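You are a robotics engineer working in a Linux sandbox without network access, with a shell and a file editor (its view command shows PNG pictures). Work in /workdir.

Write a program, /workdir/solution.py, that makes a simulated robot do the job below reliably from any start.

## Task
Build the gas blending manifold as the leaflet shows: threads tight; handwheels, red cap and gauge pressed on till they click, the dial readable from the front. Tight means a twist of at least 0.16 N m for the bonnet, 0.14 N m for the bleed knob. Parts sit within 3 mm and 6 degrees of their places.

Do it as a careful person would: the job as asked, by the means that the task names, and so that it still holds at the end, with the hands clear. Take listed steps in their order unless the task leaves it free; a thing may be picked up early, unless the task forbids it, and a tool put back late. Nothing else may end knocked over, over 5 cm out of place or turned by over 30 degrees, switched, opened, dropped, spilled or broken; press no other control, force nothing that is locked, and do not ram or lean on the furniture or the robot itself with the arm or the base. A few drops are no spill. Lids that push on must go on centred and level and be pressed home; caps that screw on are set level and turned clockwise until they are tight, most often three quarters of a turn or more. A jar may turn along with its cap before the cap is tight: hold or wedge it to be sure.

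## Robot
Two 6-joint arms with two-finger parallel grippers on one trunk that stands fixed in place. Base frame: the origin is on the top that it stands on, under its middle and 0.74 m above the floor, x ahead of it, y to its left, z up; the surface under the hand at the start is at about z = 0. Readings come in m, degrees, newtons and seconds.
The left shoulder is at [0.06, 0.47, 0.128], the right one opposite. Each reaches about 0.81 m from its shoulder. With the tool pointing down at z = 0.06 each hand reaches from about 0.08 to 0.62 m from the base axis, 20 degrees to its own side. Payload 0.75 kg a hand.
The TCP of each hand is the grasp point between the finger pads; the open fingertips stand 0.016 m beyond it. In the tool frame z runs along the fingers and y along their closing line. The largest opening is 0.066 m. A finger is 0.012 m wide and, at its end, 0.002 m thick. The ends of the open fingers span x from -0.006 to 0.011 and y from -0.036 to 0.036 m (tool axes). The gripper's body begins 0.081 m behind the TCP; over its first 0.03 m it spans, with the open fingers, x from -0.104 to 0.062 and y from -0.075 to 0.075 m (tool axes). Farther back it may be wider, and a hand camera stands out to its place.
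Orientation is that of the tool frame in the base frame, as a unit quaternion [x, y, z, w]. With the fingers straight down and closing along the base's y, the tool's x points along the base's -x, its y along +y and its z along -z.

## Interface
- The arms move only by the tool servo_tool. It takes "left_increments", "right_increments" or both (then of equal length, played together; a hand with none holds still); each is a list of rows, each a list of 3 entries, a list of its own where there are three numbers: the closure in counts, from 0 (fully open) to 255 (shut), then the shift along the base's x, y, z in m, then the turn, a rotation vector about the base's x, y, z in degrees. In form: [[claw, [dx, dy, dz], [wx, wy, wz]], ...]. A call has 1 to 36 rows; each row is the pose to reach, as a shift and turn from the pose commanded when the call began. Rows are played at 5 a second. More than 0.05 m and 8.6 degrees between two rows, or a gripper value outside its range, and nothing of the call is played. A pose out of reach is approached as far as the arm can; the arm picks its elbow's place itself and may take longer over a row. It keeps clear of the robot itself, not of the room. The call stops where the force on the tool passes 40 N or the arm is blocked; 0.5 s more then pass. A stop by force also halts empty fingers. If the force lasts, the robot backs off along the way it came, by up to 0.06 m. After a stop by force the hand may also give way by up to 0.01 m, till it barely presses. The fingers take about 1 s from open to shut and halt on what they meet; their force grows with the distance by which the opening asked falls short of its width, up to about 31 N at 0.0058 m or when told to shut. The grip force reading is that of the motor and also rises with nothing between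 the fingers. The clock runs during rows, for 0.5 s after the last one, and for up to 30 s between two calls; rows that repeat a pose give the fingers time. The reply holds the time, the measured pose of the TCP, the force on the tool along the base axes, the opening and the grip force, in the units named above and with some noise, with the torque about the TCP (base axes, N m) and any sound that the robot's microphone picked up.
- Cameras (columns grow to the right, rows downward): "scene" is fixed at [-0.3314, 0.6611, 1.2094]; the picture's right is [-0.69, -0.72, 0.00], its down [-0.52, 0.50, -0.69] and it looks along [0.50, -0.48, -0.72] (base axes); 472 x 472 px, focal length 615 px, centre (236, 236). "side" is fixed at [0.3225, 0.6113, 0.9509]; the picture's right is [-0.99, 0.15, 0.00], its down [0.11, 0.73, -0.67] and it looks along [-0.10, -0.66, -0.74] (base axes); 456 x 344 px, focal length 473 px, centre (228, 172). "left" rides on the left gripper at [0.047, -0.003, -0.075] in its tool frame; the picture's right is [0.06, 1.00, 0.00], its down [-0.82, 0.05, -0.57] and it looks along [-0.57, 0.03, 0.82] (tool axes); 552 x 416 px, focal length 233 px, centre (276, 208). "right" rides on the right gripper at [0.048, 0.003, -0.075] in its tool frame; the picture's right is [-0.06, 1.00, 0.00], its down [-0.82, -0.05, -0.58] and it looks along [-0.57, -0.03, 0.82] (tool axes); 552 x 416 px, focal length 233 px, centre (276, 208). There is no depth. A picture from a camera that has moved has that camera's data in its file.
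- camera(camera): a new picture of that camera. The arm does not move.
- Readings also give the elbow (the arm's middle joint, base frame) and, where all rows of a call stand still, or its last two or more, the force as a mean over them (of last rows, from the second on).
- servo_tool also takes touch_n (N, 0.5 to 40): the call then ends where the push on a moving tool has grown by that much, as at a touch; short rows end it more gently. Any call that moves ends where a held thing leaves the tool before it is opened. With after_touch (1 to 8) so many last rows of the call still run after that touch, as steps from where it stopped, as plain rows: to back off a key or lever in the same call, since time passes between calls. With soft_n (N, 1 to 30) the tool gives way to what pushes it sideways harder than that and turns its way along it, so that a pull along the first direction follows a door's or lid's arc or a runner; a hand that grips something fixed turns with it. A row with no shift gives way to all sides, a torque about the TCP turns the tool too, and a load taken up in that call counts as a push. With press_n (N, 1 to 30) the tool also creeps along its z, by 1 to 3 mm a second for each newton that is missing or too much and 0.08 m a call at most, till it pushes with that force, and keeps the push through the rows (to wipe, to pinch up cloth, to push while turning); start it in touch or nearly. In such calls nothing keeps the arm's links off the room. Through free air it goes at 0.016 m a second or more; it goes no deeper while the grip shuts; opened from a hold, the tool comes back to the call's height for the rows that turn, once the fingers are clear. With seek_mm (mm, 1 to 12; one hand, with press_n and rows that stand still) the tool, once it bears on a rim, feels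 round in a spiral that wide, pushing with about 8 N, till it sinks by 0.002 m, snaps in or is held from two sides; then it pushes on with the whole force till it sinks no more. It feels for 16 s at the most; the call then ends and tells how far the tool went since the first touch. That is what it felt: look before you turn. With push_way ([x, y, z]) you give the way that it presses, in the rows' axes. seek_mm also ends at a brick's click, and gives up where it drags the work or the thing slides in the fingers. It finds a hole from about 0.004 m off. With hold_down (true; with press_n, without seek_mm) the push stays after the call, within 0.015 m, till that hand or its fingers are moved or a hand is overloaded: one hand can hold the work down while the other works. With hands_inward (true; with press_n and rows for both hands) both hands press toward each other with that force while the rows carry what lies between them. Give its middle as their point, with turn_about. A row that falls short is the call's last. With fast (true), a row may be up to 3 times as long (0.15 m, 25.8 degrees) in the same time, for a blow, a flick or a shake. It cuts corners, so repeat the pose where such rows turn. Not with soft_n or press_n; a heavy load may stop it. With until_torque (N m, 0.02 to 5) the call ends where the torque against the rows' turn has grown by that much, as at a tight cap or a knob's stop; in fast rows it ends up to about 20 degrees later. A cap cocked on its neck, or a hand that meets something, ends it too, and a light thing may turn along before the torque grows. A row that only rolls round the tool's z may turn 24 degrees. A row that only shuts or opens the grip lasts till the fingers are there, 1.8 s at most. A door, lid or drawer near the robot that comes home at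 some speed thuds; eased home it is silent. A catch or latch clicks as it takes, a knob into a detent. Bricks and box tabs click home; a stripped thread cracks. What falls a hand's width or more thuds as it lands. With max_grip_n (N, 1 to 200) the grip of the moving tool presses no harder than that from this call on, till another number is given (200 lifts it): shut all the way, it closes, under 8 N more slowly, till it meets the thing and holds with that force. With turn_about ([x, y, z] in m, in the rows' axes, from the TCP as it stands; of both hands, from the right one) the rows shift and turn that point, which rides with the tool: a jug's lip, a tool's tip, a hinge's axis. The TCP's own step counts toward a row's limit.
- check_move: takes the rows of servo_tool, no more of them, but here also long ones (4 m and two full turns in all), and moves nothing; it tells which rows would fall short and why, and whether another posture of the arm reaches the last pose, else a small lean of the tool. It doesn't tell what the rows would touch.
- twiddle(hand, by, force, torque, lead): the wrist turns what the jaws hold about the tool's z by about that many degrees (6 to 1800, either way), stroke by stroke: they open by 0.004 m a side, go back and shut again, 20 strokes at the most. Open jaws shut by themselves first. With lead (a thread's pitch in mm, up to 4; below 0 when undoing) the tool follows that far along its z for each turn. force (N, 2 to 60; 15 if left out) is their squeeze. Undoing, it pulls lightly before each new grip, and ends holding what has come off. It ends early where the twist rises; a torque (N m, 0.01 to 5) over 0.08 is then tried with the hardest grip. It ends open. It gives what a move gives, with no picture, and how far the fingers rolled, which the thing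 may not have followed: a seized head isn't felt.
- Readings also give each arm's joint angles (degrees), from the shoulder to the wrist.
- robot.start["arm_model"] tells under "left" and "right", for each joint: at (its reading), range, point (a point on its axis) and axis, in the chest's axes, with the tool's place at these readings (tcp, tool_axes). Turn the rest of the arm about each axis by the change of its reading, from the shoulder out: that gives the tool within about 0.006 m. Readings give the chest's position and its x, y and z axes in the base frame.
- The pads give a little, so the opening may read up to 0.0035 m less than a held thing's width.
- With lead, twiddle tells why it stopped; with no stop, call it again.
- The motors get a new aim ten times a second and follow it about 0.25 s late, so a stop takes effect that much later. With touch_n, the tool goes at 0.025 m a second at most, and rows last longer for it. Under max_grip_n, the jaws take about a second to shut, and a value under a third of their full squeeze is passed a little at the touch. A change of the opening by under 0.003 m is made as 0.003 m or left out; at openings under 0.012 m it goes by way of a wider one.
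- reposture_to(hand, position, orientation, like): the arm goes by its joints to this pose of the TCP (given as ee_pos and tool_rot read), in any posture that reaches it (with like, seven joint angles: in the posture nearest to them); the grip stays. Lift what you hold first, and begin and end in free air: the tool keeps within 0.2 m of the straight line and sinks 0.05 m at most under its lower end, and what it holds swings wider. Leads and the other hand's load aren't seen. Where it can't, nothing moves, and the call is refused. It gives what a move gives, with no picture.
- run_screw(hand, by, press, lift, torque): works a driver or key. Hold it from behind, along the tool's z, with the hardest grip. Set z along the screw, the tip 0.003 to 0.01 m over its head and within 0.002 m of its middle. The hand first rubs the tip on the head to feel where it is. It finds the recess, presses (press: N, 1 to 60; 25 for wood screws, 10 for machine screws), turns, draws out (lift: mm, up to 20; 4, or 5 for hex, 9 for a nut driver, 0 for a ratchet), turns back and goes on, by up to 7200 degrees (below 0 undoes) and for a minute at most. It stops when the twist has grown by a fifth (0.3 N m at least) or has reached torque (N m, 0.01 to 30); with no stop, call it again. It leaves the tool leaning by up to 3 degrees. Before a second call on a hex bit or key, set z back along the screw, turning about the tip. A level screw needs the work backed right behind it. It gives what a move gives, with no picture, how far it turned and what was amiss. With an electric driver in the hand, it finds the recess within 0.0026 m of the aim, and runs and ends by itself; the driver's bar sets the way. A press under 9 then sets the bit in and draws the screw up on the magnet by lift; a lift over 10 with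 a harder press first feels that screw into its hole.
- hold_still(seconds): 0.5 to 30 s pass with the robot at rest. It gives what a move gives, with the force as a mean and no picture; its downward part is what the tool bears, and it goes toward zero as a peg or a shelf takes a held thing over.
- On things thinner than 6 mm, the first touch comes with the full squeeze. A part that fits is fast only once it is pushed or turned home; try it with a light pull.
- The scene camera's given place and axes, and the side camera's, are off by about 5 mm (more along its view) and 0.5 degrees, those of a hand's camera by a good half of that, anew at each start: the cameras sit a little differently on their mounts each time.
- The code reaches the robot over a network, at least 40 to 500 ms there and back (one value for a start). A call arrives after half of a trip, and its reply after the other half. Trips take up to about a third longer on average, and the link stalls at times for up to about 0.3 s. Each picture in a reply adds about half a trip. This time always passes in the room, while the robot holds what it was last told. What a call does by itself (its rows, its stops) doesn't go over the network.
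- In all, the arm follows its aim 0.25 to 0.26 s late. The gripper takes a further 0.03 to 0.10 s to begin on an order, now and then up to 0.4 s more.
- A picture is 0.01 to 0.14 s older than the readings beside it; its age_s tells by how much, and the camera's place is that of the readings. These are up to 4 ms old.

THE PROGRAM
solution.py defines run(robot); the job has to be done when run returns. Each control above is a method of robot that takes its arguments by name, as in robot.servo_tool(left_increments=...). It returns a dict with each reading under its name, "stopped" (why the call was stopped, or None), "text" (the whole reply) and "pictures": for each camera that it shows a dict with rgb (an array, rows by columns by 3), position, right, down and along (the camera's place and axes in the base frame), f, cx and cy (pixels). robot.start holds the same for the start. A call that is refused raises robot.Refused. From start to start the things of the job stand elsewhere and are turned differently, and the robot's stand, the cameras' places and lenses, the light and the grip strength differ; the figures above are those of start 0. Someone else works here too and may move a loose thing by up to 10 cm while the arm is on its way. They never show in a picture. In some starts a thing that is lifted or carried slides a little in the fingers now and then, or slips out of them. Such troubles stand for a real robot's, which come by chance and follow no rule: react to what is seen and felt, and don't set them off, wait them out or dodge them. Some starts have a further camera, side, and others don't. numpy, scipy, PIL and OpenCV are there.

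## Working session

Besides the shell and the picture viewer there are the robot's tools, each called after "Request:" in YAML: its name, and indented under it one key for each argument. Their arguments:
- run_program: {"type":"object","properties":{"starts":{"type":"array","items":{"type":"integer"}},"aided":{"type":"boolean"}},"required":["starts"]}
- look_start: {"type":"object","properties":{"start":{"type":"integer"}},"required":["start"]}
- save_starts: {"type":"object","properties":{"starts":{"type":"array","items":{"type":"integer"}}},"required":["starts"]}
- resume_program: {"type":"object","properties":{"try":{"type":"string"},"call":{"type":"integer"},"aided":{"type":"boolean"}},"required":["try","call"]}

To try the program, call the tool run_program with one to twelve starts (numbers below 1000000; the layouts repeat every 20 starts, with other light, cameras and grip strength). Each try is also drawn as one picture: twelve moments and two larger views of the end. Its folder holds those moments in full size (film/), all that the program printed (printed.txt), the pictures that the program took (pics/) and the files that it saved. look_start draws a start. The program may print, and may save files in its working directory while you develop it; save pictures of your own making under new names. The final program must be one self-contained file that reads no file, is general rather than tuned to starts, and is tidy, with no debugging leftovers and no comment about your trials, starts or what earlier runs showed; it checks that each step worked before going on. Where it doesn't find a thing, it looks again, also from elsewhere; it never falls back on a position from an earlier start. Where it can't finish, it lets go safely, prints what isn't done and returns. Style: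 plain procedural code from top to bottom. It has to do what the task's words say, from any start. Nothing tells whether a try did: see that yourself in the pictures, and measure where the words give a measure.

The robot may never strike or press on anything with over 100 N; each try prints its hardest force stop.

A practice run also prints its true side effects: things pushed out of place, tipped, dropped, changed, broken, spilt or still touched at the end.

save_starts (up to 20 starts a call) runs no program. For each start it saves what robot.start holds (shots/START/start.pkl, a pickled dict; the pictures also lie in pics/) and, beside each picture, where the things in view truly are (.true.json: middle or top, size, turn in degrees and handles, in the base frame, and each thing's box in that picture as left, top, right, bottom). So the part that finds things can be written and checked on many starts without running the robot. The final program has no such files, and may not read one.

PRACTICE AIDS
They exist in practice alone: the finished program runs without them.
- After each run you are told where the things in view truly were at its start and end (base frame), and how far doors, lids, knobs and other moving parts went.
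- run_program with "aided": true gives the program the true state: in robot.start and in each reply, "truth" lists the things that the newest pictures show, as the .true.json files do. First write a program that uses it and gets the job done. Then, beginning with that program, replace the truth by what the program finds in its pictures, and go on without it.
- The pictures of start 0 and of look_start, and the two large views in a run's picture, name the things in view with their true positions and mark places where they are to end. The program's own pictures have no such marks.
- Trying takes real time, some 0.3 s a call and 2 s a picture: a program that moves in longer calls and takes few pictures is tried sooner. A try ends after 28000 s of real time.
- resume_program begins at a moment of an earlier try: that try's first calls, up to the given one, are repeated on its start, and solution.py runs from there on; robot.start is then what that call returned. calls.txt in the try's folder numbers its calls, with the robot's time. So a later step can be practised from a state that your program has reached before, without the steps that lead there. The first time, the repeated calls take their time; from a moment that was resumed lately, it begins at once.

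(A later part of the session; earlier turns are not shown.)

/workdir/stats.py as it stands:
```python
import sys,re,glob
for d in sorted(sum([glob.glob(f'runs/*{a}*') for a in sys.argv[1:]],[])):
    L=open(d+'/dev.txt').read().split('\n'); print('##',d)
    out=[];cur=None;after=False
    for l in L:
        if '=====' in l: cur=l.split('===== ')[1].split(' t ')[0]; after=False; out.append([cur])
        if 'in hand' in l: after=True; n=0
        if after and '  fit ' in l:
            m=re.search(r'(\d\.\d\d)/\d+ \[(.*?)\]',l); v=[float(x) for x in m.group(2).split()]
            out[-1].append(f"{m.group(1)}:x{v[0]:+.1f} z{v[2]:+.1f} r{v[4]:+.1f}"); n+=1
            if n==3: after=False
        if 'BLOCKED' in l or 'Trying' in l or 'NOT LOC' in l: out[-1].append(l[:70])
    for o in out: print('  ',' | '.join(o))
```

```bash
cd /workdir && cat src/j_mount.py src/k_run.py src/z_dev.py lib.py
```

```text
# ---------------------------------------------------------------- putting a part in its place

SLIDES = [shift(0, 0, z) for z in (0, -2, -4, -6, 2)]


def sight_block(rig, focus, reaches=(6, 3, 2)):
    """A new picture, and the block's pose in it."""
    view = look(rig)
    block = locate(rig, view, "block", focus, reaches)
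    if block is None:
        rediscover(rig, "block")
        raise Trouble("the block is not where it was")
    return view, block


def choose_hold(rig, part, y):
    """The tool's pose, in the block's axes, that holds the part on its axis at height zero."""
    width, rest = GRIPS[part.kind][0], HEIGHTS[part.kind][3]
    vertical = part.pose[2, 2] < -0.99
    best = sum(THREADS[part.kind][1:]) if vertical and part.kind in THREADS else 0 if vertical else 30
    yaws = [part.grip_yaw] if part.kind == "gauge" else range(best - 180, best + 180, 15)
    foot = rig.places["block"] @ shift(0, y, rest)
    options = [(abs(yaw - best) / 2, foot @ turn(2, yaw) @ inv(part.pose)) for yaw in yaws]
    return heading(inv(foot) @ choose(rig, options, width + 14, rise=CARRY_HEIGHT + 5 - rest) @ part.pose)


def hover(rig, part, y):
    """Brings the held part over its place, and gives the axis of that place as seen from there."""
    top, yaw = HEIGHTS[part.kind][0], choose_hold(rig, part, y)

    def hold(block, height):
        return block @ shift(0, y, height) @ turn(2, yaw) @ inv(part.pose)

    rise_clear(rig)
    travel(rig, hold(rig.places["block"], CARRY_HEIGHT + 5), hold(rig.places["block"], max(top + 25, 105)))
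    for first in True, False:
        check_hold(rig, part)
        view, block = sight_block(rig, (0, y, top), (6, 3, 2) if first else (3, 2))
        track(rig, view, part, SLIDES, (0.5, 2, 2))
        if first:
            sink(rig, hold(block, top + 10), part.pose[:3, 3], 0.7)
    return block @ shift(0, y, 0) @ turn(2, yaw)


def next_aim(misses):
    """The likeliest place of the opening, beside where it was seen, after the part has caught at some places."""
    grid = np.mgrid[-3:3.1:0.2, -3:3.1:0.2].reshape(2, -1).T
    belief = np.exp(-0.5 * np.square(grid / (1.1, 0.8)).sum(1))
    for miss in misses:
        belief *= 1 - 0.85 * np.exp(-0.5 * np.square((grid - miss) / 0.7).sum(1))
    return grid[belief.argmax()]


def insert(rig, part, y):
    """Lowers the held part into its place; where it catches on a rim, it is lifted and tried a little aside."""
    axis = hover(rig, part, y)
    _, rim, passed, rest, _ = HEIGHTS[part.kind]
    rig.clicked, misses = False, []
    lower(rig, part, axis, np.zeros(2), rim + 5.5, 15)
    for _ in range(9):
        aim = next_aim(misses)
        foot = lower(rig, part, axis, aim, max(rest, passed - 3) if part.kind in DROPPED_IN else rest - 4)
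        if foot[2] < passed:
            note('PASSED', part.kind, len(misses), foot); track(rig, look(rig), SimpleNamespace(**vars(part)), SLIDES, (0.5, 2, 2)) #dev
            if part.kind in DROPPED_IN:
                lower(rig, part, axis, foot[:2], rest, 5)
            return axis @ turn(2, heading(rig.places["block"]) - heading(axis))
        note('BLOCKED', part.kind, foot, 'aim', aim) #dev
        misses.append(foot[:2])
        aside = axis[:3, :2] @ (next_aim(misses) - foot[:2])
        move(rig, shift(0, 0, 3) @ tool_pose(rig), shift(*aside + (0, 0, 3.5)) @ tool_pose(rig), relax=False, trust=0.5)
    raise Trouble(f"the {part.kind} does not go in")


def press(rig, part):
    """Pushes the held part down harder and harder till it clicks."""
    stiffness = np.radians([43, 285, 227, 10, 37, 10])
    start = rig.joints
    torques = np.degrees(forward(start + rig.offsets, True)[1][2]) * -1e-3
    for force in range(8, 41, 4):
        if rig.clicked:
            return
        aim = start + torques * force / stiffness
        reply = play_rows(rig, [aim] * 3)
        rig.slack = -SAG if reply["stopped"] else aim - rig.joints
        note('  push', force, gap(forward(start), forward(rig.joints)), reply.get('right_mean force'), round(rig.opening, 1), extra(reply)) #dev
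        if reply["stopped"] or np.linalg.norm(gap(forward(start), forward(rig.joints))[:3]) > 5:
            break
    if not rig.clicked:
        raise Trouble(f"the {part.kind} does not click")


def tighten(rig):
    """Raises the twist in small steps, and tells whether the thread withstands it."""
    twists = []
    for _ in range(14):
        aim = rig.joints + rig.slack + [0, 0, 0, 0, 0, 1.2]
        twists.append(play_rows(rig, [aim])["right_moment"][2])
        rig.slack = aim - rig.joints
        note(f'  tighten {rig.joints[5]:.1f}', rig.reply['right_moment'], extra(rig.reply)) #dev
        if sum(twists[-2:]) / 2 > 0.28:
            return True
    return np.mean(twists[-4:]) > 0.22


def screw(rig, part, axis):
    """Turns a part that sits on its thread stroke by stroke till it is tight."""
    pitch, middle, half = THREADS[part.kind]
    home, y = HEIGHTS[part.kind][4], part.pose[1, 3]

    def yaw():
        return middle + wrap(heading(inv(axis) @ tool_pose(rig)) - 180 - middle)

    most = 360 * ((part.pose[2, 3] - home) / pitch + 2.5)
    for _ in range(int(most / (2 * half)) + 2):
        if rig.claw == 255:
            before, by = rig.joints[5], yaw() - middle + half
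            down = pitch * by / 360 + 0.1
            reply = move(rig, *[shift(0, 0, -k * down) @ tool_pose(rig) @ turn(2, by * k) for k in (0.5, 1)],
                         relax=False, trust=0, until_torque=0.15)
            part.pose = shift(0, y, max(home, part.pose[2, 3] - pitch * (rig.joints[5] - before) / 360))
            note(f'  turned {rig.joints[5] - before:.0f}', part.pose[2, 3].round(1), (inv(axis) @ tool_pose(rig) @ inv(grip_pose(part.kind, 0, 0)))[:3, 3], reply['right_contact_force'], reply['right_moment'], round(rig.opening, 1), extra(reply)) #dev
            if reply["stopped"] and tighten(rig):
                return
            set_claw(rig, GRIPS[part.kind][0] + 14)
        start, foot = yaw(), axis @ shift(0, 0, part.pose[2, 3])
        move(rig, *[foot @ grip_pose(part.kind, start + (middle + half - start) * k, 0) for k in (0.5, 1)], fast=True)
        set_claw(rig, 0)
    part.in_place = False
    raise Trouble(f"the {part.kind} does not get tight")


def inspect(rig, part):
    """Measures the height of a part in its place, and gives the axis of that place."""
    y = part.pose[1, 3]
    view, block = sight_block(rig, part.pose[:3, 3])
    pose, share = fit_part(view, part.kind, [block @ part.pose @ shift(0, 0, z) for z in (0, 3, 6, -3)],
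                           (0.5, 0.5, 3, 2, 2, 0.1), screens=screens_round(rig, view, part, "block", block))
    pose = inv(block) @ pose
    if share < 0.3 or np.hypot(pose[0, 3], pose[1, 3] - y) > 3 or pose[2, 2] < np.cos(np.radians(6)):
        lose(part, block @ part.pose, "is not in its place")
    part.pose = shift(0, y, pose[2, 3]) @ turn(2, heading(pose))
    return block @ shift(0, y, 0)


def reach_for_thread(rig, part):
    """Brings the open fingers, pointing down, round a part that sits on its thread."""
    grip = grip_pose(part.kind, THREADS[part.kind][1], 0)
    axis = rig.places["block"] @ shift(0, part.pose[1, 3], 0)
    rig.claw = claw_counts(GRIPS[part.kind][0] + 14)
    rise_clear(rig)
    travel(rig, axis @ shift(0, 0, part.pose[2, 3] + 50) @ grip)
    for height in 10, 0:
        axis = inspect(rig, part)
        move(rig, axis @ shift(0, 0, part.pose[2, 3] + height) @ grip, stride=12)
    return axis


def mount(rig, part, y):
    """Takes a part from wherever it is to its place, makes it fast and checks it."""
    *_, rest, home = HEIGHTS[part.kind]
    axis = None
    if not part.in_place:
        take(rig, part)
        axis = insert(rig, part, y)
        if part.kind not in DROPPED_IN and part.kind not in THREADS:
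            press(rig, part)
        part.holder, part.in_place = "block", True
        part.pose = shift(0, y, rest if part.kind in THREADS else home)
        if part.kind not in THREADS or tool_pose(rig)[2, 2] > -0.995:
            let_go(rig, part)
            axis = None
    if part.kind in THREADS:
        screw(rig, part, reach_for_thread(rig, part) if axis is None else axis)
        let_go(rig, part)
    inspect(rig, part)
    if abs(part.pose[2, 3] - home) > 2.5:
        part.in_place = part.kind in THREADS
        raise Trouble(f"the {part.kind} is not down in its place")
    part.pose = shift(0, y, home)


# ---------------------------------------------------------------- the job

STEPS = ([(kind, y) for kind in ("seat", "stem", "packing", "bonnet") for y in VALVES.values()]
         + [(WHEELS[gas], y) for gas, y in VALVES.items()] + [("knob", BLEED), ("cap", OUTLET), ("gauge", GAUGE)])


def do_step(rig, kind, y):
    """Mounts one part, and tries again after a mishap."""
    part = next(part for part in rig.parts if part.kind == kind and not part.in_place)
    for _ in range(8):
        try:
            return mount(rig, part, y)
        except Trouble as trouble:
            print(f"Trying again: {trouble}.")
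            look(rig) #dev
            if part.holder == "hand" and not holds(rig, part):
                part.holder, part.pose = None, tool_pose(rig)
            if part.holder != "hand":
                set_claw(rig, max(rig.opening, GRIPS[kind][0]) + 14)
            rise_clear(rig)
    raise Trouble(f"the {kind} could not be mounted")


# ================================================================ dev harness
import pickle, time
np.set_printoptions(precision=2, suppress=True, linewidth=200)
DEV = SimpleNamespace(calls=[], views=[], n=0, t0=time.time(), fits=[], verbose=True, shares=[])
_print = print
_out = []
def print(*a):
    _out.append(' '.join(str(x) for x in a))
    open('dev.txt', 'w').write('\n'.join(_out) + '\n')
class Logged:
    def __init__(s, r): s.r = r; s.start = r.start; s.Refused = r.Refused
    def __getattr__(s, name):
        def call(**k):
            o = getattr(s.r, name)(**k); DEV.n += 1
            DEV.calls.append((name, k, {a: b for a, b in o.items() if a != 'pictures'}))
            return o
        return call
_look = look
def look(rig):
    v = _look(rig); v['n'] = DEV.n; v['fits'] = []; v['opening'] = rig.opening; v['lens'] = rig.lens; DEV.views.append(v); return v
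def keep_fit(view, f):
    if 'fits' in view: view['fits'].append(dict(pose=f['pose'], share=f['share'], length=f['length'], hit=f['hit'].astype(np.float16), line=dict(points=f['line']['points'].astype(np.float32))))
def dump():
    keep = ('rgb', 'read', 'f', 'centre', 'joints', 'camera', 'n', 'fits', 'opening', 'lens')
    pickle.dump((DEV.calls, [{k: v[k] for k in keep} for v in DEV.views]), open('log.pkl', 'wb'))
def checkpoint(rig, name):
    d = {k: v for k, v in vars(rig).items() if k not in ('robot', 'bare', 'reply')}
    pickle.dump(d, open(f'cp_{name}.pkl', 'wb')); print('checkpoint', name, 'call', DEV.n + getattr(DEV, 'base', 0))
def extra(reply):
    return ' | '.join(l for l in reply['text'].split('\n') if not l.startswith(('t:', 'left', 'right_', 'chest', 'right joints')))
def state(rig, tag=''):
    r = rig.reply
    print(f"[{DEV.n}] t={r['t']} {tag} pos", tool_pose(rig)[:3, 3], 'F', r.get('right_mean force', r['right_contact_force']), 'M', r['right_moment'], 'w', round(rig.opening, 1), r['right_gripper_force'], extra(r))
def run(robot):
    try:
        main(Logged(robot))
    except Exception:
        import traceback; print(traceback.format_exc())
    finally:
        dump(); _print(_out[-1][-150:] if _out else '', 'real time', round(time.time() - DEV.t0))
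def resume(robot, path):
    rig = new_rig(robot)
    d = pickle.load(open(path, 'rb')); vars(rig).update(d); take_reading(rig, robot.start)
    return rig
def note(*a):
    print(f'[{DEV.n} v{len(DEV.views) - 1}]', *a)
def truth(rig, word='', camera='right'):
    r = rig.robot.camera(camera=camera)
    if camera != 'right' and camera in r['pictures']:
        cv2.imwrite(f'{camera}_{DEV.n}.png', np.asarray(r['pictures'][camera]['rgb'])[..., ::-1])
    return [(t['name'], t['centre'], t['yaw'], t['tilt']) for t in r.get('truth', []) if word in str(t)]
import glob,pickle,sys
for f in sorted(glob.glob('/workdir/src/[a-y]_*.py')): exec(compile(open(f).read(),f,'exec'))
DEV=SimpleNamespace(verbose=False,shares=[],views=[]);note=lambda *a:None;keep_fit=lambda *a:None
from montage import mont
np.set_printoptions(precision=2,suppress=True,linewidth=180)
def load(run):
    d=glob.glob(f'/workdir/runs/*{run}*')[-1]
    calls,views=pickle.load(open(d+'/log.pkl','rb'))
    return calls,views
def revive(v):
    v['smooth']=cv2.GaussianBlur(v['rgb'].astype(np.float32),(0,0),0.7);v['free']=np.ones(v['rgb'].shape[:2],np.uint8);v['load']=[];v['screens']=moved(hand_screens(v['opening']),inv(v['lens']));return v
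def draw(view,fits,scale=2,gamma=0.75,crop=None,text=''):
    im=(255*(view['rgb'][...,::-1]/255.)**gamma).astype(np.uint8)
    im=cv2.resize(im,None,fx=scale,fy=scale,interpolation=cv2.INTER_CUBIC)
    for f in fits:
        l=f['line'] if 'line' in f else f
        hit=f.get('hit',np.ones(len(l['points'])))
        for p,h in zip(pixels(view,l['points']),hit):
            cv2.circle(im,tuple(np.round(((p+.5)*scale-.5)*8).astype(int).tolist()),4 if scale<3 else 7,(0,255,0) if h>0.4 else (255,0,255),-1,cv2.LINE_AA,3)
    if crop is not None:
        c=((np.array(crop[:2])+.5)*scale).astype(int); r=int(crop[2]*scale)
        im=cv2.copyMakeBorder(im,r,r,r,r,cv2.BORDER_CONSTANT); c=np.clip(c,0,[im.shape[1]-2*r,im.shape[0]-2*r]); im=im[c[1]:c[1]+2*r,c[0]:c[0]+2*r]
    im=im[::-1,::-1].copy(); cv2.putText(im,text,(4,16),0,0.5,(0,255,255),1,cv2.LINE_AA)
    return im
def show(run,idx,cols=4,scale=4,r=55,fits=True,at=(3.7,0,22),out='v/a.png',gamma=0.75):
    calls,views=load(run); ims=[]
    for i in idx:
        v=views[i]; c=pixels(v,carry(inv(v['lens']),at))
        ims.append(draw(v,v['fits'] if fits else [],scale,gamma,crop=(*c,r),text=f"{i} n{v['n']}"))
    cv2.imwrite(out,mont(ims,cols))

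def load_rig(run,name):
    d=pickle.load(open(glob.glob(f'/workdir/runs/*{run}*')[-1]+f'/cp_{name}.pkl','rb'))
    rig=SimpleNamespace(**d); rig.bare={'block':block_shape(),**{n:mat_shape(*m) for n,m in MATS.items()}}
    for p in rig.parts:
        if not hasattr(p,'stray'): p.stray=False; p.last_rest=(p.holder,p.pose)
    return rig
```

```bash
cd /workdir && for s in 15 16; do sed -n '/===== gauge/,$p' runs/025_start$s/dev.txt | cut -c1-200 | grep -v '  down\|push' | head -40; echo; done; sed -n '/===== gauge/,$p' runs/025_start17/dev.txt | cut -c1-260 | head -24
```

```text
[650 v126] ===== gauge -139.0 t 1073.8
[650 v126]   chose 0 yaw -269 lean 0 room 70.0
[653 v127] sight manifold mat 0.98/260 [ 0.27 -1.07  0.24  0.07 -0.3   0.11]
[653 v127]   fit gauge 0.89/291 [-0.02  0.03 -0.01  0.07 -0.06  0.  ] -1
[655 v128] sight manifold mat 0.97/244 [-0.11  0.02  0.14  0.04 -0.38  0.03]
[655 v128]   fit gauge 0.83/289 [-0.01  0.   -0.03 -0.09 -0.07 -0.  ] 0
[656 v128]    at [-0.7   0.61 -0.27  0.    0.17  0.05]
[656 v128] before close [-0.7   0.61 -0.27  0.    0.17  0.05]
[657] t=1086.6 closed pos [ 384.24 -526.17   54.04] F [1.21, -0.2, -0.21] M [-0.08, -0.04, 0.04] w 48.4 32.8 
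[658 v129]   fit gauge 0.71/288 [ 0.23 -0.    0.03  0.   -0.   -0.  ] -90
[658 v129] in hand [ 0.96  0.    0.09 -0.    0.08  0.04] 89.95973836358988
[659 v129]   chose 45 yaw 90 lean 0 room 24.5
[661 v130] sight block 0.69/317 [-0.95 -1.39  0.85 -0.24 -0.24 -0.55]
[661 v130]   fit gauge 0.72/288 [-0.01 -0.    0.28 -0.   -0.13 -0.  ] -90
[663 v131] sight block 0.69/325 [-0.33 -1.23  0.64  0.05 -0.22 -0.1 ]
[663 v131]   fit gauge 0.64/288 [ 0.02 -0.   -0.12  0.    0.03 -0.  ] -90
[672 v131] PASSED gauge 0 [ 0.71  0.15 51.96]
[673 v132]   fit gauge 0.62/288 [-0.03  0.    0.06 -0.    0.06 -0.  ] -90
[681 v133] sight block 0.69/669 [-0.2   1.02 -0.22  0.04 -0.32 -0.07]
[681 v133]   fit gauge 0.71/291 [ 0.   -0.04  0.19  0.45 -0.21  0.  ] 0
checkpoint gauge-139 call 681
[683 v134] END 1117.6 [] blocked 1

[650 v126] ===== gauge -139.0 t 1049.3
[650 v126]   chose 0 yaw -269 lean 0 room 70.0
[653 v127] sight manifold mat 0.98/274 [-0.63 -1.01  0.01  0.2  -0.21  0.08]
[653 v127]   fit gauge 0.91/292 [ 0.01  0.01  0.01 -0.05 -0.02 -0.  ] 0
[655 v128] sight manifold mat 0.97/246 [ 0.08 -0.16 -0.1   0.17 -0.15  0.06]
[655 v128]   fit gauge 0.87/289 [-0.01  0.   -0.04 -0.32 -0.11 -0.  ] 0
[656 v128]    at [-0.53  0.12  0.41  0.12 -0.08  0.09]
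[656 v128] before close [-0.53  0.12  0.41  0.12 -0.08  0.09]
[657] t=1061.6 closed pos [ 390.49 -527.42   54.15] F [0.64, -0.46, 0.1] M [-0.07, 0.0, 0.05] w 48.4 32.2 
[658 v129]   fit gauge 0.70/287 [ 0.22 -0.    0.02  0.    0.   -0.  ] -90
[658 v129] in hand [ 0.78 -0.   -0.28  0.    0.04 -0.09] -269.90809693945613
[659 v129]   chose 135 yaw 89 lean 0 room 24.5
[661 v130] sight block 0.74/272 [-0.72 -1.47  0.42  0.01 -0.11 -0.4 ]
[661 v130]   fit gauge 0.72/287 [-0.1  -0.    0.37  0.    0.03 -0.  ] -90
[663 v131] sight block 0.69/285 [-0.28 -0.3   0.95 -0.16 -0.06 -0.21]
[663 v131]   fit gauge 0.64/287 [ 0.05  0.   -0.23  0.    0.1  -0.  ] -90
[672 v131] PASSED gauge 0 [ 0.15  0.24 51.75]
[673 v132]   fit gauge 0.62/287 [-0.07  0.    0.14  0.    0.09 -0.  ] -90
[681 v133] sight block 0.67/652 [-0.03  0.78 -0.05  0.1  -0.24  0.03]
[681 v133]   fit gauge 0.74/291 [-0.04  0.07 -0.25  0.14 -0.11  0.  ] 0
checkpoint gauge-139 call 681
[683 v134] END 1090.7 [] blocked 0

[657 v126] ===== gauge -139.0 t 1091.4
[657 v126]   chose 0 yaw 90 lean 0 room 70.0
[660 v127] sight manifold mat 0.98/272 [-0.66 -1.84 -1.08  0.11 -0.05  0.06]
[660 v127]   fit gauge 0.92/292 [-0.    0.03  0.   -0.05  0.02 -0.  ] 0
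[662 v128] sight manifold mat 0.98/247 [-0.23  0.54 -0.92  0.09 -0.04  0.08]
[662 v128]   fit gauge 0.88/289 [-0.01  0.01 -0.03 -0.24 -0.09 -0.  ] 0
[663 v128]    at [-1.8   0.57  1.34  0.02  0.05 -0.12]
[664 v128]    at [-1.6   0.7  -0.67  0.03  0.05 -0.11]
[664 v128] before close [-1.6   0.7  -0.67  0.03  0.05 -0.11]
[665] t=1104.5 closed pos [ 389.02 -536.56   52.  ] F [3.51, -0.79, 0.67] M [-0.02, 0.35, 0.03] w 48.3 32.9 
[666 v129]   fit gauge 0.76/288 [-0.04 -0.   -0.01 -0.    0.02 -0.  ] -90
[666 v129] in hand [-0.68 -0.    1.02  0.   -0.1   0.1 ] 89.89560189866097
Trying again: the arm was stopped: stopped in row 10 (right hand): the held thing left the tool; the commanded pose is now the measured one.
[668 v130]   chose 45 yaw 90 lean 0 room 24.5
Trying again: the gauge slipped out of the fingers.
[671 v131]   chose 0 yaw 18 lean 0 room 91.2
[673 v132]   hits [(0.53, [319.0, -416.0], 90), (0.52, [297.0, -415.0], 90), (0.51, [338.0, -264.0], 90), (0.5, [311.0, -416.0], 90), (0.5, [311.0, -416.0], 90), (0.48, [262.0, -266.0], 90)]
[673 v132]   chose 0 yaw 12 lean 0 room 11.7
[675 v133]   close [(0.42, [311.0, -415.0], 90), (0.36, [315.0, -415.0], 90), (0.18, [304.0, -409.0], 56), (0.18, [304.0, -414.0], 56), (0.16, [311.0, -408.0], 90), (0.14, [317.0, -407.0], 90)]
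[675 v133]   chose 0 yaw 13 lean 0 room 11.7
[678 v134]   close [(0.36, [309.0, -416.0], 90), (0.35, [305.0, -415.0], 90), (0.14, [288.0, -408.0], 90), (0.14, [298.0, -408.0], 90), (0.12, [300.0, -409.0], 90), (0.11, [295.0, -415.0], 56)]
[678 v134]   chose 0 yaw 36 lean 0 room 4.1
[681 v135]   close [(0.24, [333.0, -277.0], 90), (0.24, [333.0, -277.0], 90), (0.22, [334.0, -273.0], 90), (0.16, [337.0, -253.0], 180), (0.15, [342.0, -262.0], 56), (0.15, [329.0, -254.0], 90)]
[681 v135]   chose 40 yaw 5 lean 0 room 6.7
```

```bash
cd /workdir && python stats.py 025_ | head -100
```

```text
## runs/025_start15
   seat 48.0 | 0.68:x-0.1 z-0.1 r+0.3 | 0.63:x-0.1 z+0.0 r+0.3 | 0.37:x-0.0 z+0.1 r-0.7
   seat -15.0 | 0.67:x+0.1 z+0.0 r-0.5 | 0.61:x-0.0 z+0.0 r-0.0 | 0.37:x-0.0 z-0.0 r-0.1
   seat -78.0 | 0.73:x+0.0 z-0.1 r+0.2 | 0.58:x-0.1 z+0.1 r-0.0 | 0.37:x-0.1 z+0.0 r-0.1
   stem 48.0 | 0.86:x-0.1 z+0.1 r+0.1 | 0.85:x-0.1 z+0.1 r-0.2 | 0.80:x-0.1 z-0.0 r+0.2
   stem -15.0 | 0.83:x+0.0 z+0.1 r-0.5 | 0.80:x+0.0 z-0.0 r-0.1 | 0.83:x+0.0 z-0.1 r+0.3
   stem -78.0 | 0.79:x-0.1 z+0.1 r-0.1 | 0.89:x-0.1 z+0.0 r-0.1 | 0.78:x-0.1 z-0.1 r+0.3
   packing 48.0 | 0.80:x+0.1 z+0.1 r-0.0 | 0.63:x+0.0 z-0.0 r+0.3 | 0.53:x-0.0 z+0.0 r+0.2
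   packing -15.0 | 0.62:x+0.1 z-0.2 r+0.7 | 0.66:x+0.1 z+0.0 r-0.2 | 0.57:x+0.0 z+0.1 r-0.6
   packing -78.0 | 0.83:x+0.0 z-0.2 r+0.2 | 0.74:x-0.0 z+0.1 r-0.1 | 0.56:x-0.0 z+0.2 r-0.6
   bonnet 48.0 | 0.87:x-0.0 z+0.7 r-0.1 | 0.87:x+0.0 z-0.0 r+0.0 | 0.70:x-0.0 z-0.2 r+0.3
   bonnet -15.0 | 0.88:x+0.1 z+0.5 r-0.0 | 0.91:x+0.1 z-0.2 r+0.1 | 0.74:x-0.1 z+0.1 r+0.3
   bonnet -78.0 | 0.87:x-0.0 z+0.9 r+0.0 | 0.85:x+0.0 z-0.1 r+0.1 | [358 v87] BLOCKED bonnet [-1.29  0.6  58.55] aim [0. 0.] | 0.72:x-0.2 z+0.1 r+0.2
   black wheel 48.0 | 0.63:x-0.2 z+0.2 r+0.4 | 0.65:x-0.2 z+0.2 r+0.4 | 0.65:x-0.0 z-0.1 r+0.2
   green wheel -15.0 | 0.71:x-0.4 z+0.5 r+0.5 | 0.71:x-0.2 z+0.2 r+0.6 | 0.71:x-0.1 z+0.1 r+0.3
   orange wheel -78.0 | 0.70:x-0.3 z+0.3 r+0.7 | 0.71:x-0.2 z+0.2 r+0.6 | 0.70:x-0.0 z-0.1 r+0.1
   knob 102.0 | 0.83:x-0.2 z+0.1 r-0.1 | 0.68:x-0.2 z+0.2 r+0.0 | 0.74:x-0.1 z+0.1 r-0.1
   cap 143.0 | 0.83:x-0.1 z-0.2 r-0.9
   gauge -139.0 | 0.72:x-0.0 z+0.3 r-0.1 | 0.64:x+0.0 z-0.1 r+0.0 | 0.62:x-0.0 z+0.1 r+0.1
## runs/025_start16
   seat 48.0 | 0.77:x+0.1 z-0.1 r-0.1 | 0.72:x-0.0 z+0.0 r-0.0 | 0.45:x-0.0 z+0.0 r-0.1
   seat -15.0 | 0.75:x+0.1 z-0.1 r+0.1 | 0.61:x-0.0 z+0.1 r-0.2 | 0.45:x-0.0 z+0.0 r-0.1
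   seat -78.0 | 0.75:x-0.2 z-0.0 r+0.3 | 0.66:x-0.1 z+0.0 r+0.2 | 0.60:x+0.0 z+0.2 r-1.4
   stem 48.0 | 0.82:x-0.3 z-0.3 r+1.7 | 0.88:x-0.1 z-0.0 r+0.6 | 0.88:x-0.1 z+0.0 r+0.2
   stem -15.0 | 0.87:x-0.4 z+0.4 r+1.3 | 0.91:x-0.2 z+0.1 r+0.1 | 0.87:x-0.2 z+0.1 r-0.1
   stem -78.0 | 0.82:x+0.0 z+0.1 r-0.3 | 0.86:x+0.1 z-0.1 r-0.0 | 0.84:x-0.0 z-0.0 r+0.2
   packing 48.0 | 0.73:x-0.0 z+0.1 r+0.0 | 0.77:x-0.0 z+0.0 r-0.1 | 0.56:x-0.0 z+0.1 r-0.0
   packing -15.0 | 0.86:x+0.0 z-0.1 r+0.3 | 0.82:x-0.0 z+0.0 r-0.2 | 0.61:x-0.0 z+0.1 r-0.3
   packing -78.0 | 0.86:x-0.0 z+0.1 r-0.6 | 0.83:x-0.0 z-0.1 r+0.3 | 0.53:x+0.0 z-0.1 r+0.8
   bonnet 48.0 | 0.92:x-0.2 z+0.9 r+0.1 | 0.91:x-0.1 z+0.2 r-0.1 | 0.73:x+0.0 z-0.4 r-0.4
   bonnet -15.0 | 0.90:x-0.1 z+0.8 r-0.3 | 0.88:x-0.0 z+0.0 r+0.0 | 0.75:x+0.0 z-0.4 r-0.5
   bonnet -78.0 | 0.89:x-0.3 z+0.9 r-0.1 | 0.88:x-0.1 z+0.1 r-0.1 | 0.79:x-0.0 z-0.3 r-0.5
   black wheel 48.0 | 0.64:x-0.2 z+0.1 r+0.6 | 0.64:x-0.2 z+0.2 r+0.5 | 0.66:x-0.1 z+0.1 r+0.3
   green wheel -15.0 | 0.70:x-0.3 z+0.5 r-0.0 | 0.71:x-0.2 z+0.2 r+0.5 | 0.71:x-0.1 z+0.0 r+0.1
   orange wheel -78.0 | 0.72:x-0.2 z+0.2 r+0.2 | 0.72:x+0.0 z-0.1 r+0.1 | 0.72:x+0.0 z+0.1 r-0.1
   knob 102.0 | 0.89:x-0.3 z+0.1 r-0.1 | 0.90:x-0.1 z+0.0 r+0.2 | 0.87:x-0.1 z+0.0 r+0.1
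   cap 143.0 | 0.77:x-0.0 z-0.2 r-0.4
   gauge -139.0 | 0.72:x-0.1 z+0.4 r+0.0 | 0.64:x+0.1 z-0.2 r+0.1 | 0.62:x-0.1 z+0.1 r+0.1
## runs/025_start17
   seat 48.0 | 0.72:x+0.0 z-0.1 r+0.1 | 0.64:x-0.1 z+0.0 r+0.2 | 0.45:x-0.0 z-0.0 r+0.1
   seat -15.0 | 0.75:x-0.0 z-0.0 r-0.3 | 0.64:x-0.0 z+0.0 r-0.2 | 0.45:x-0.1 z-0.1 r+0.4
   seat -78.0 | 0.72:x+0.0 z-0.1 r+0.2 | 0.62:x-0.1 z+0.1 r-0.2 | 0.43:x-0.0 z+0.0 r-0.3
   stem 48.0 | 0.89:x+0.1 z+0.1 r-0.3 | 0.89:x+0.0 z+0.0 r-0.1 | 0.87:x-0.1 z+0.1 r-0.0
   stem -15.0 | 0.88:x-0.1 z-1.2 r-0.1 | 0.91:x-0.1 z+0.1 r-0.0 | 0.88:x-0.1 z+0.1 r-0.1
   stem -78.0 | 0.85:x-0.0 z-1.8 r-0.0 | 0.87:x+0.0 z-0.0 r-0.2 | 0.88:x-0.1 z+0.1 r+0.1
   packing 48.0 | 0.76:x+0.0 z+0.1 r+0.2 | 0.82:x-0.0 z+0.1 r-0.4 | 0.57:x+0.0 z+0.0 r+0.1
   packing -15.0 | 0.72:x+0.0 z-0.0 r+0.4 | 0.81:x-0.0 z+0.2 r-0.9 | 0.57:x+0.0 z-0.2 r+0.7
   packing -78.0 | 0.72:x+0.0 z+0.0 r-0.2 | 0.86:x+0.0 z-0.0 r+0.1 | [221 v66] BLOCKED packing [ 1.53  0.35 96.  ] aim [0. 0.] | 0.59:x-0.0 z+0.3 r-0.7
   bonnet 48.0 | 0.92:x+0.0 z+0.6 r-0.0 | 0.94:x+0.1 z-0.2 r+0.1 | 0.76:x+0.0 z-0.2 r+0.1
   bonnet -15.0 | 0.92:x+0.1 z+0.3 r-0.1 | 0.91:x-0.0 z+0.0 r+0.1 | 0.74:x+0.0 z-0.4 r+0.0
   bonnet -78.0 | 0.93:x+0.2 z-2.5 r+0.7 | 0.92:x+0.0 z+0.1 r-0.1 | [363 v87] BLOCKED bonnet [ 0.12 -0.36 58.2 ] aim [0. 0.] | [366 v87] BLOCKED bonnet [-2.34  0.51 58.89] aim [-0.8  0.2] | 0.76:x+0.1 z-0.5 r-0.1
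   black wheel 48.0 | 0.69:x-0.3 z+0.2 r+0.7 | 0.70:x-0.2 z+0.2 r+0.3 | 0.71:x-0.2 z+0.2 r+0.4
   green wheel -15.0 | 0.71:x-0.1 z+0.1 r+0.1 | 0.72:x+0.1 z-0.1 r+0.0 | 0.71:x-0.2 z+0.4 r+0.1
   orange wheel -78.0 | 0.71:x+0.1 z-0.3 r+0.3 | 0.71:x-0.1 z+0.1 r+0.0 | 0.71:x-0.2 z+0.2 r+0.2
   knob 102.0 | 0.91:x-0.2 z+0.0 r-0.0 | 0.84:x-0.3 z+0.2 r+0.1 | 0.69:x-0.1 z+0.0 r+0.4
   cap 143.0 | 0.85:x-0.1 z-0.3 r-0.4
   gauge -139.0 | Trying again: the arm was stopped: stopped in row 10 (right hand): the | Trying again: the gauge slipped out of the fingers. | Trying again: the gauge was not found. | Trying again: the gauge was not found. | Trying again: the gauge was not found.
## runs/025_start18
   seat 48.0 | 0.71:x+0.0 z-0.1 r+0.0 | 0.66:x-0.1 z+0.1 r-0.3 | 0.47:x+0.0 z-0.0 r-0.2
   seat -15.0 | 0.73:x+0.0 z-0.1 r+0.1 | 0.78:x-0.1 z+0.2 r-0.6 | 0.44:x+0.0 z-0.1 r-0.1
   seat -78.0 | 0.77:x-0.1 z+0.1 r-0.4 | 0.64:x-0.1 z-0.0 r+0.3 | 0.47:x-0.0 z-0.0 r+0.1
   stem 48.0 | 0.83:x-0.4 z-0.1 r+1.7 | 0.88:x-0.3 z+0.1 r+0.4 | 0.85:x-0.2 z+0.1 r-0.1
   stem -15.0 | 0.91:x-0.2 z+0.1 r+0.3 | 0.91:x-0.0 z-0.0 r-0.1 | 0.88:x-0.1 z+0.0 r+0.1
   stem -78.0 | 0.86:x-0.0 z+0.0 r-0.2 | 0.90:x+0.1 z-0.1 r-0.2 | 0.78:x-0.0 z-0.0 r+0.1
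   packing 48.0 | 0.76:x+0.1 z-0.1 r+0.5 | 0.76:x+0.0 z-0.0 r-0.1 | 0.57:x-0.0 z+0.2 r-0.3
   packing -15.0 | 0.71:x+0.1 z-0.3 r+0.9 | 0.73:x+0.0 z+0.0 r+0.1 | 0.56:x+0.0 z+0.1 r-0.1
   packing -78.0 | [200 v62] NOT LOCATED valve mat 0.47/271 | 0.71:x-0.1 z+0.5 r-2.1 | 0.67:x+0.0 z-0.1 r-0.1 | 0.60:x+0.0 z-0.2 r+0.8
   bonnet 48.0 | 0.89:x-0.0 z+0.6 r+0.1 | 0.88:x+0.0 z-0.1 r+0.1 | 0.73:x+0.1 z-0.3 r-0.0
   bonnet -15.0 | 0.89:x+0.1 z+0.4 r-0.1 | 0.89:x+0.1 z-0.2 r+0.1 | 0.74:x-0.0 z-0.2 r-0.3
   bonnet -78.0 | 0.89:x-0.1 z+0.7 r+0.2 | 0.88:x+0.0 z+0.0 r+0.0 | 0.71:x-0.1 z+0.0 r-0.4
   black wheel 48.0 | 0.67:x-0.2 z+0.0 r+0.8 | 0.68:x-0.1 z+0.1 r+0.4 | 0.69:x-0.1 z+0.1 r+0.3
   green wheel -15.0 | 0.71:x-0.3 z+0.3 r+0.4 | 0.72:x-0.2 z+0.3 r+0.4 | 0.72:x-0.2 z+0.1 r+0.5
   orange wheel -78.0 | 0.71:x-0.2 z+0.1 r+0.6 | 0.71:x-0.0 z-0.0 r+0.2 | 0.71:x-0.1 z+0.1 r+0.2
   knob 102.0 | [486 v111] NOT LOCATED valve mat 0.41/216 | Trying again: the knob is not where it was. | Trying again: no pose of the hand reaches there. | Trying again: no pose of the hand reaches there. | Trying again: no pose of the hand reaches there. | Trying again: no pose of the hand reaches there.
## runs/025_start19
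   seat 48.0 | 0.69:x+0.0 z-0.1 r-0.3 | 0.66:x+0.0 z-0.0 r-0.2 | 0.40:x-0.0 z-0.1 r+0.2
   seat -15.0 | 0.73:x+0.1 z-0.3 r-0.5 | 0.61:x-0.1 z+0.2 r-0.4 | 0.42:x-0.0 z-0.2 r+0.3
   seat -78.0 | 0.69:x+0.0 z+0.2 r-0.8 | 0.62:x-0.1 z+0.1 r-0.4 | 0.38:x-0.0 z-0.1 r+0.1
   stem 48.0 | 0.77:x-0.1 z+0.1 r+0.5 | 0.76:x-0.1 z+0.0 r-0.0 | 0.81:x-0.2 z+0.1 r+0.1
   stem -15.0 | 0.85:x+0.0 z+0.0 r-0.2 | 0.87:x+0.0 z-0.1 r+0.1 | 0.83:x-0.1 z+0.0 r+0.2
   stem -78.0 | 0.82:x+0.0 z+0.0 r-0.5 | 0.86:x+0.0 z-0.0 r-0.2 | 0.77:x-0.1 z-0.0 r+0.4
   packing 48.0 | 0.67:x-0.0 z+0.0 r-0.0 | 0.78:x-0.1 z+0.2 r-0.9 | 0.50:x-0.0 z+0.0 r+0.1
   packing -15.0 | 0.73:x+0.0 z-0.2 r+0.2 | 0.72:x+0.0 z-0.0 r+0.1 | 0.48:x-0.0 z+0.1 r-0.2
   packing -78.0 | 0.84:x-0.0 z-1.0 r-0.8 | 0.75:x+0.1 z-0.1 r+0.5 | 0.45:x+0.0 z+0.1 r-0.1
   bonnet 48.0 | 0.91:x+0.1 z-2.5 r+0.7 | 0.93:x+0.1 z-0.1 r-0.0 | 0.79:x+0.1 z-0.4 r+0.3
   bonnet -15.0 | 0.91:x+0.2 z+0.6 r-0.3 | 0.91:x+0.1 z-0.2 r+0.1 | 0.80:x-0.1 z-0.1 r+0.0
   bonnet -78.0 | 0.89:x+0.1 z+0.6 r-0.3 | 0.89:x+0.1 z-0.2 r+0.1 | 0.79:x-0.1 z-0.2 r+0.0
   black wheel 48.0 | 0.71:x-0.3 z+0.4 r+0.3 | 0.71:x-0.1 z-0.1 r+0.4 | 0.72:x-0.2 z+0.3 r+0.3
   green wheel -15.0 | 0.71:x-0.3 z+0.5 r+0.2 | 0.71:x-0.2 z+0.2 r+0.5 | 0.72:x-0.1 z+0.1 r+0.3
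   orange wheel -78.0 | 0.71:x-0.3 z+0.3 r+0.7 | 0.71:x-0.2 z+0.2 r+0.4 | 0.71:x-0.1 z-0.0 r+0.2
   knob 102.0 | 0.80:x-0.4 z+0.3 r-0.7 | 0.77:x-0.2 z+0.2 r-0.0 | 0.67:x+0.0 z-0.2 r-0.0
   cap 143.0 | 0.84:x-0.2 z+0.1 r+0.1
   gauge -139.0 | Trying again: the arm was stopped: stopped in row 6 (right hand): the  | Trying again: the gauge slipped out of the fingers. | Trying again: the gauge was not found. | Trying again: the gauge was not found. | Trying again: the gauge was not found.
```

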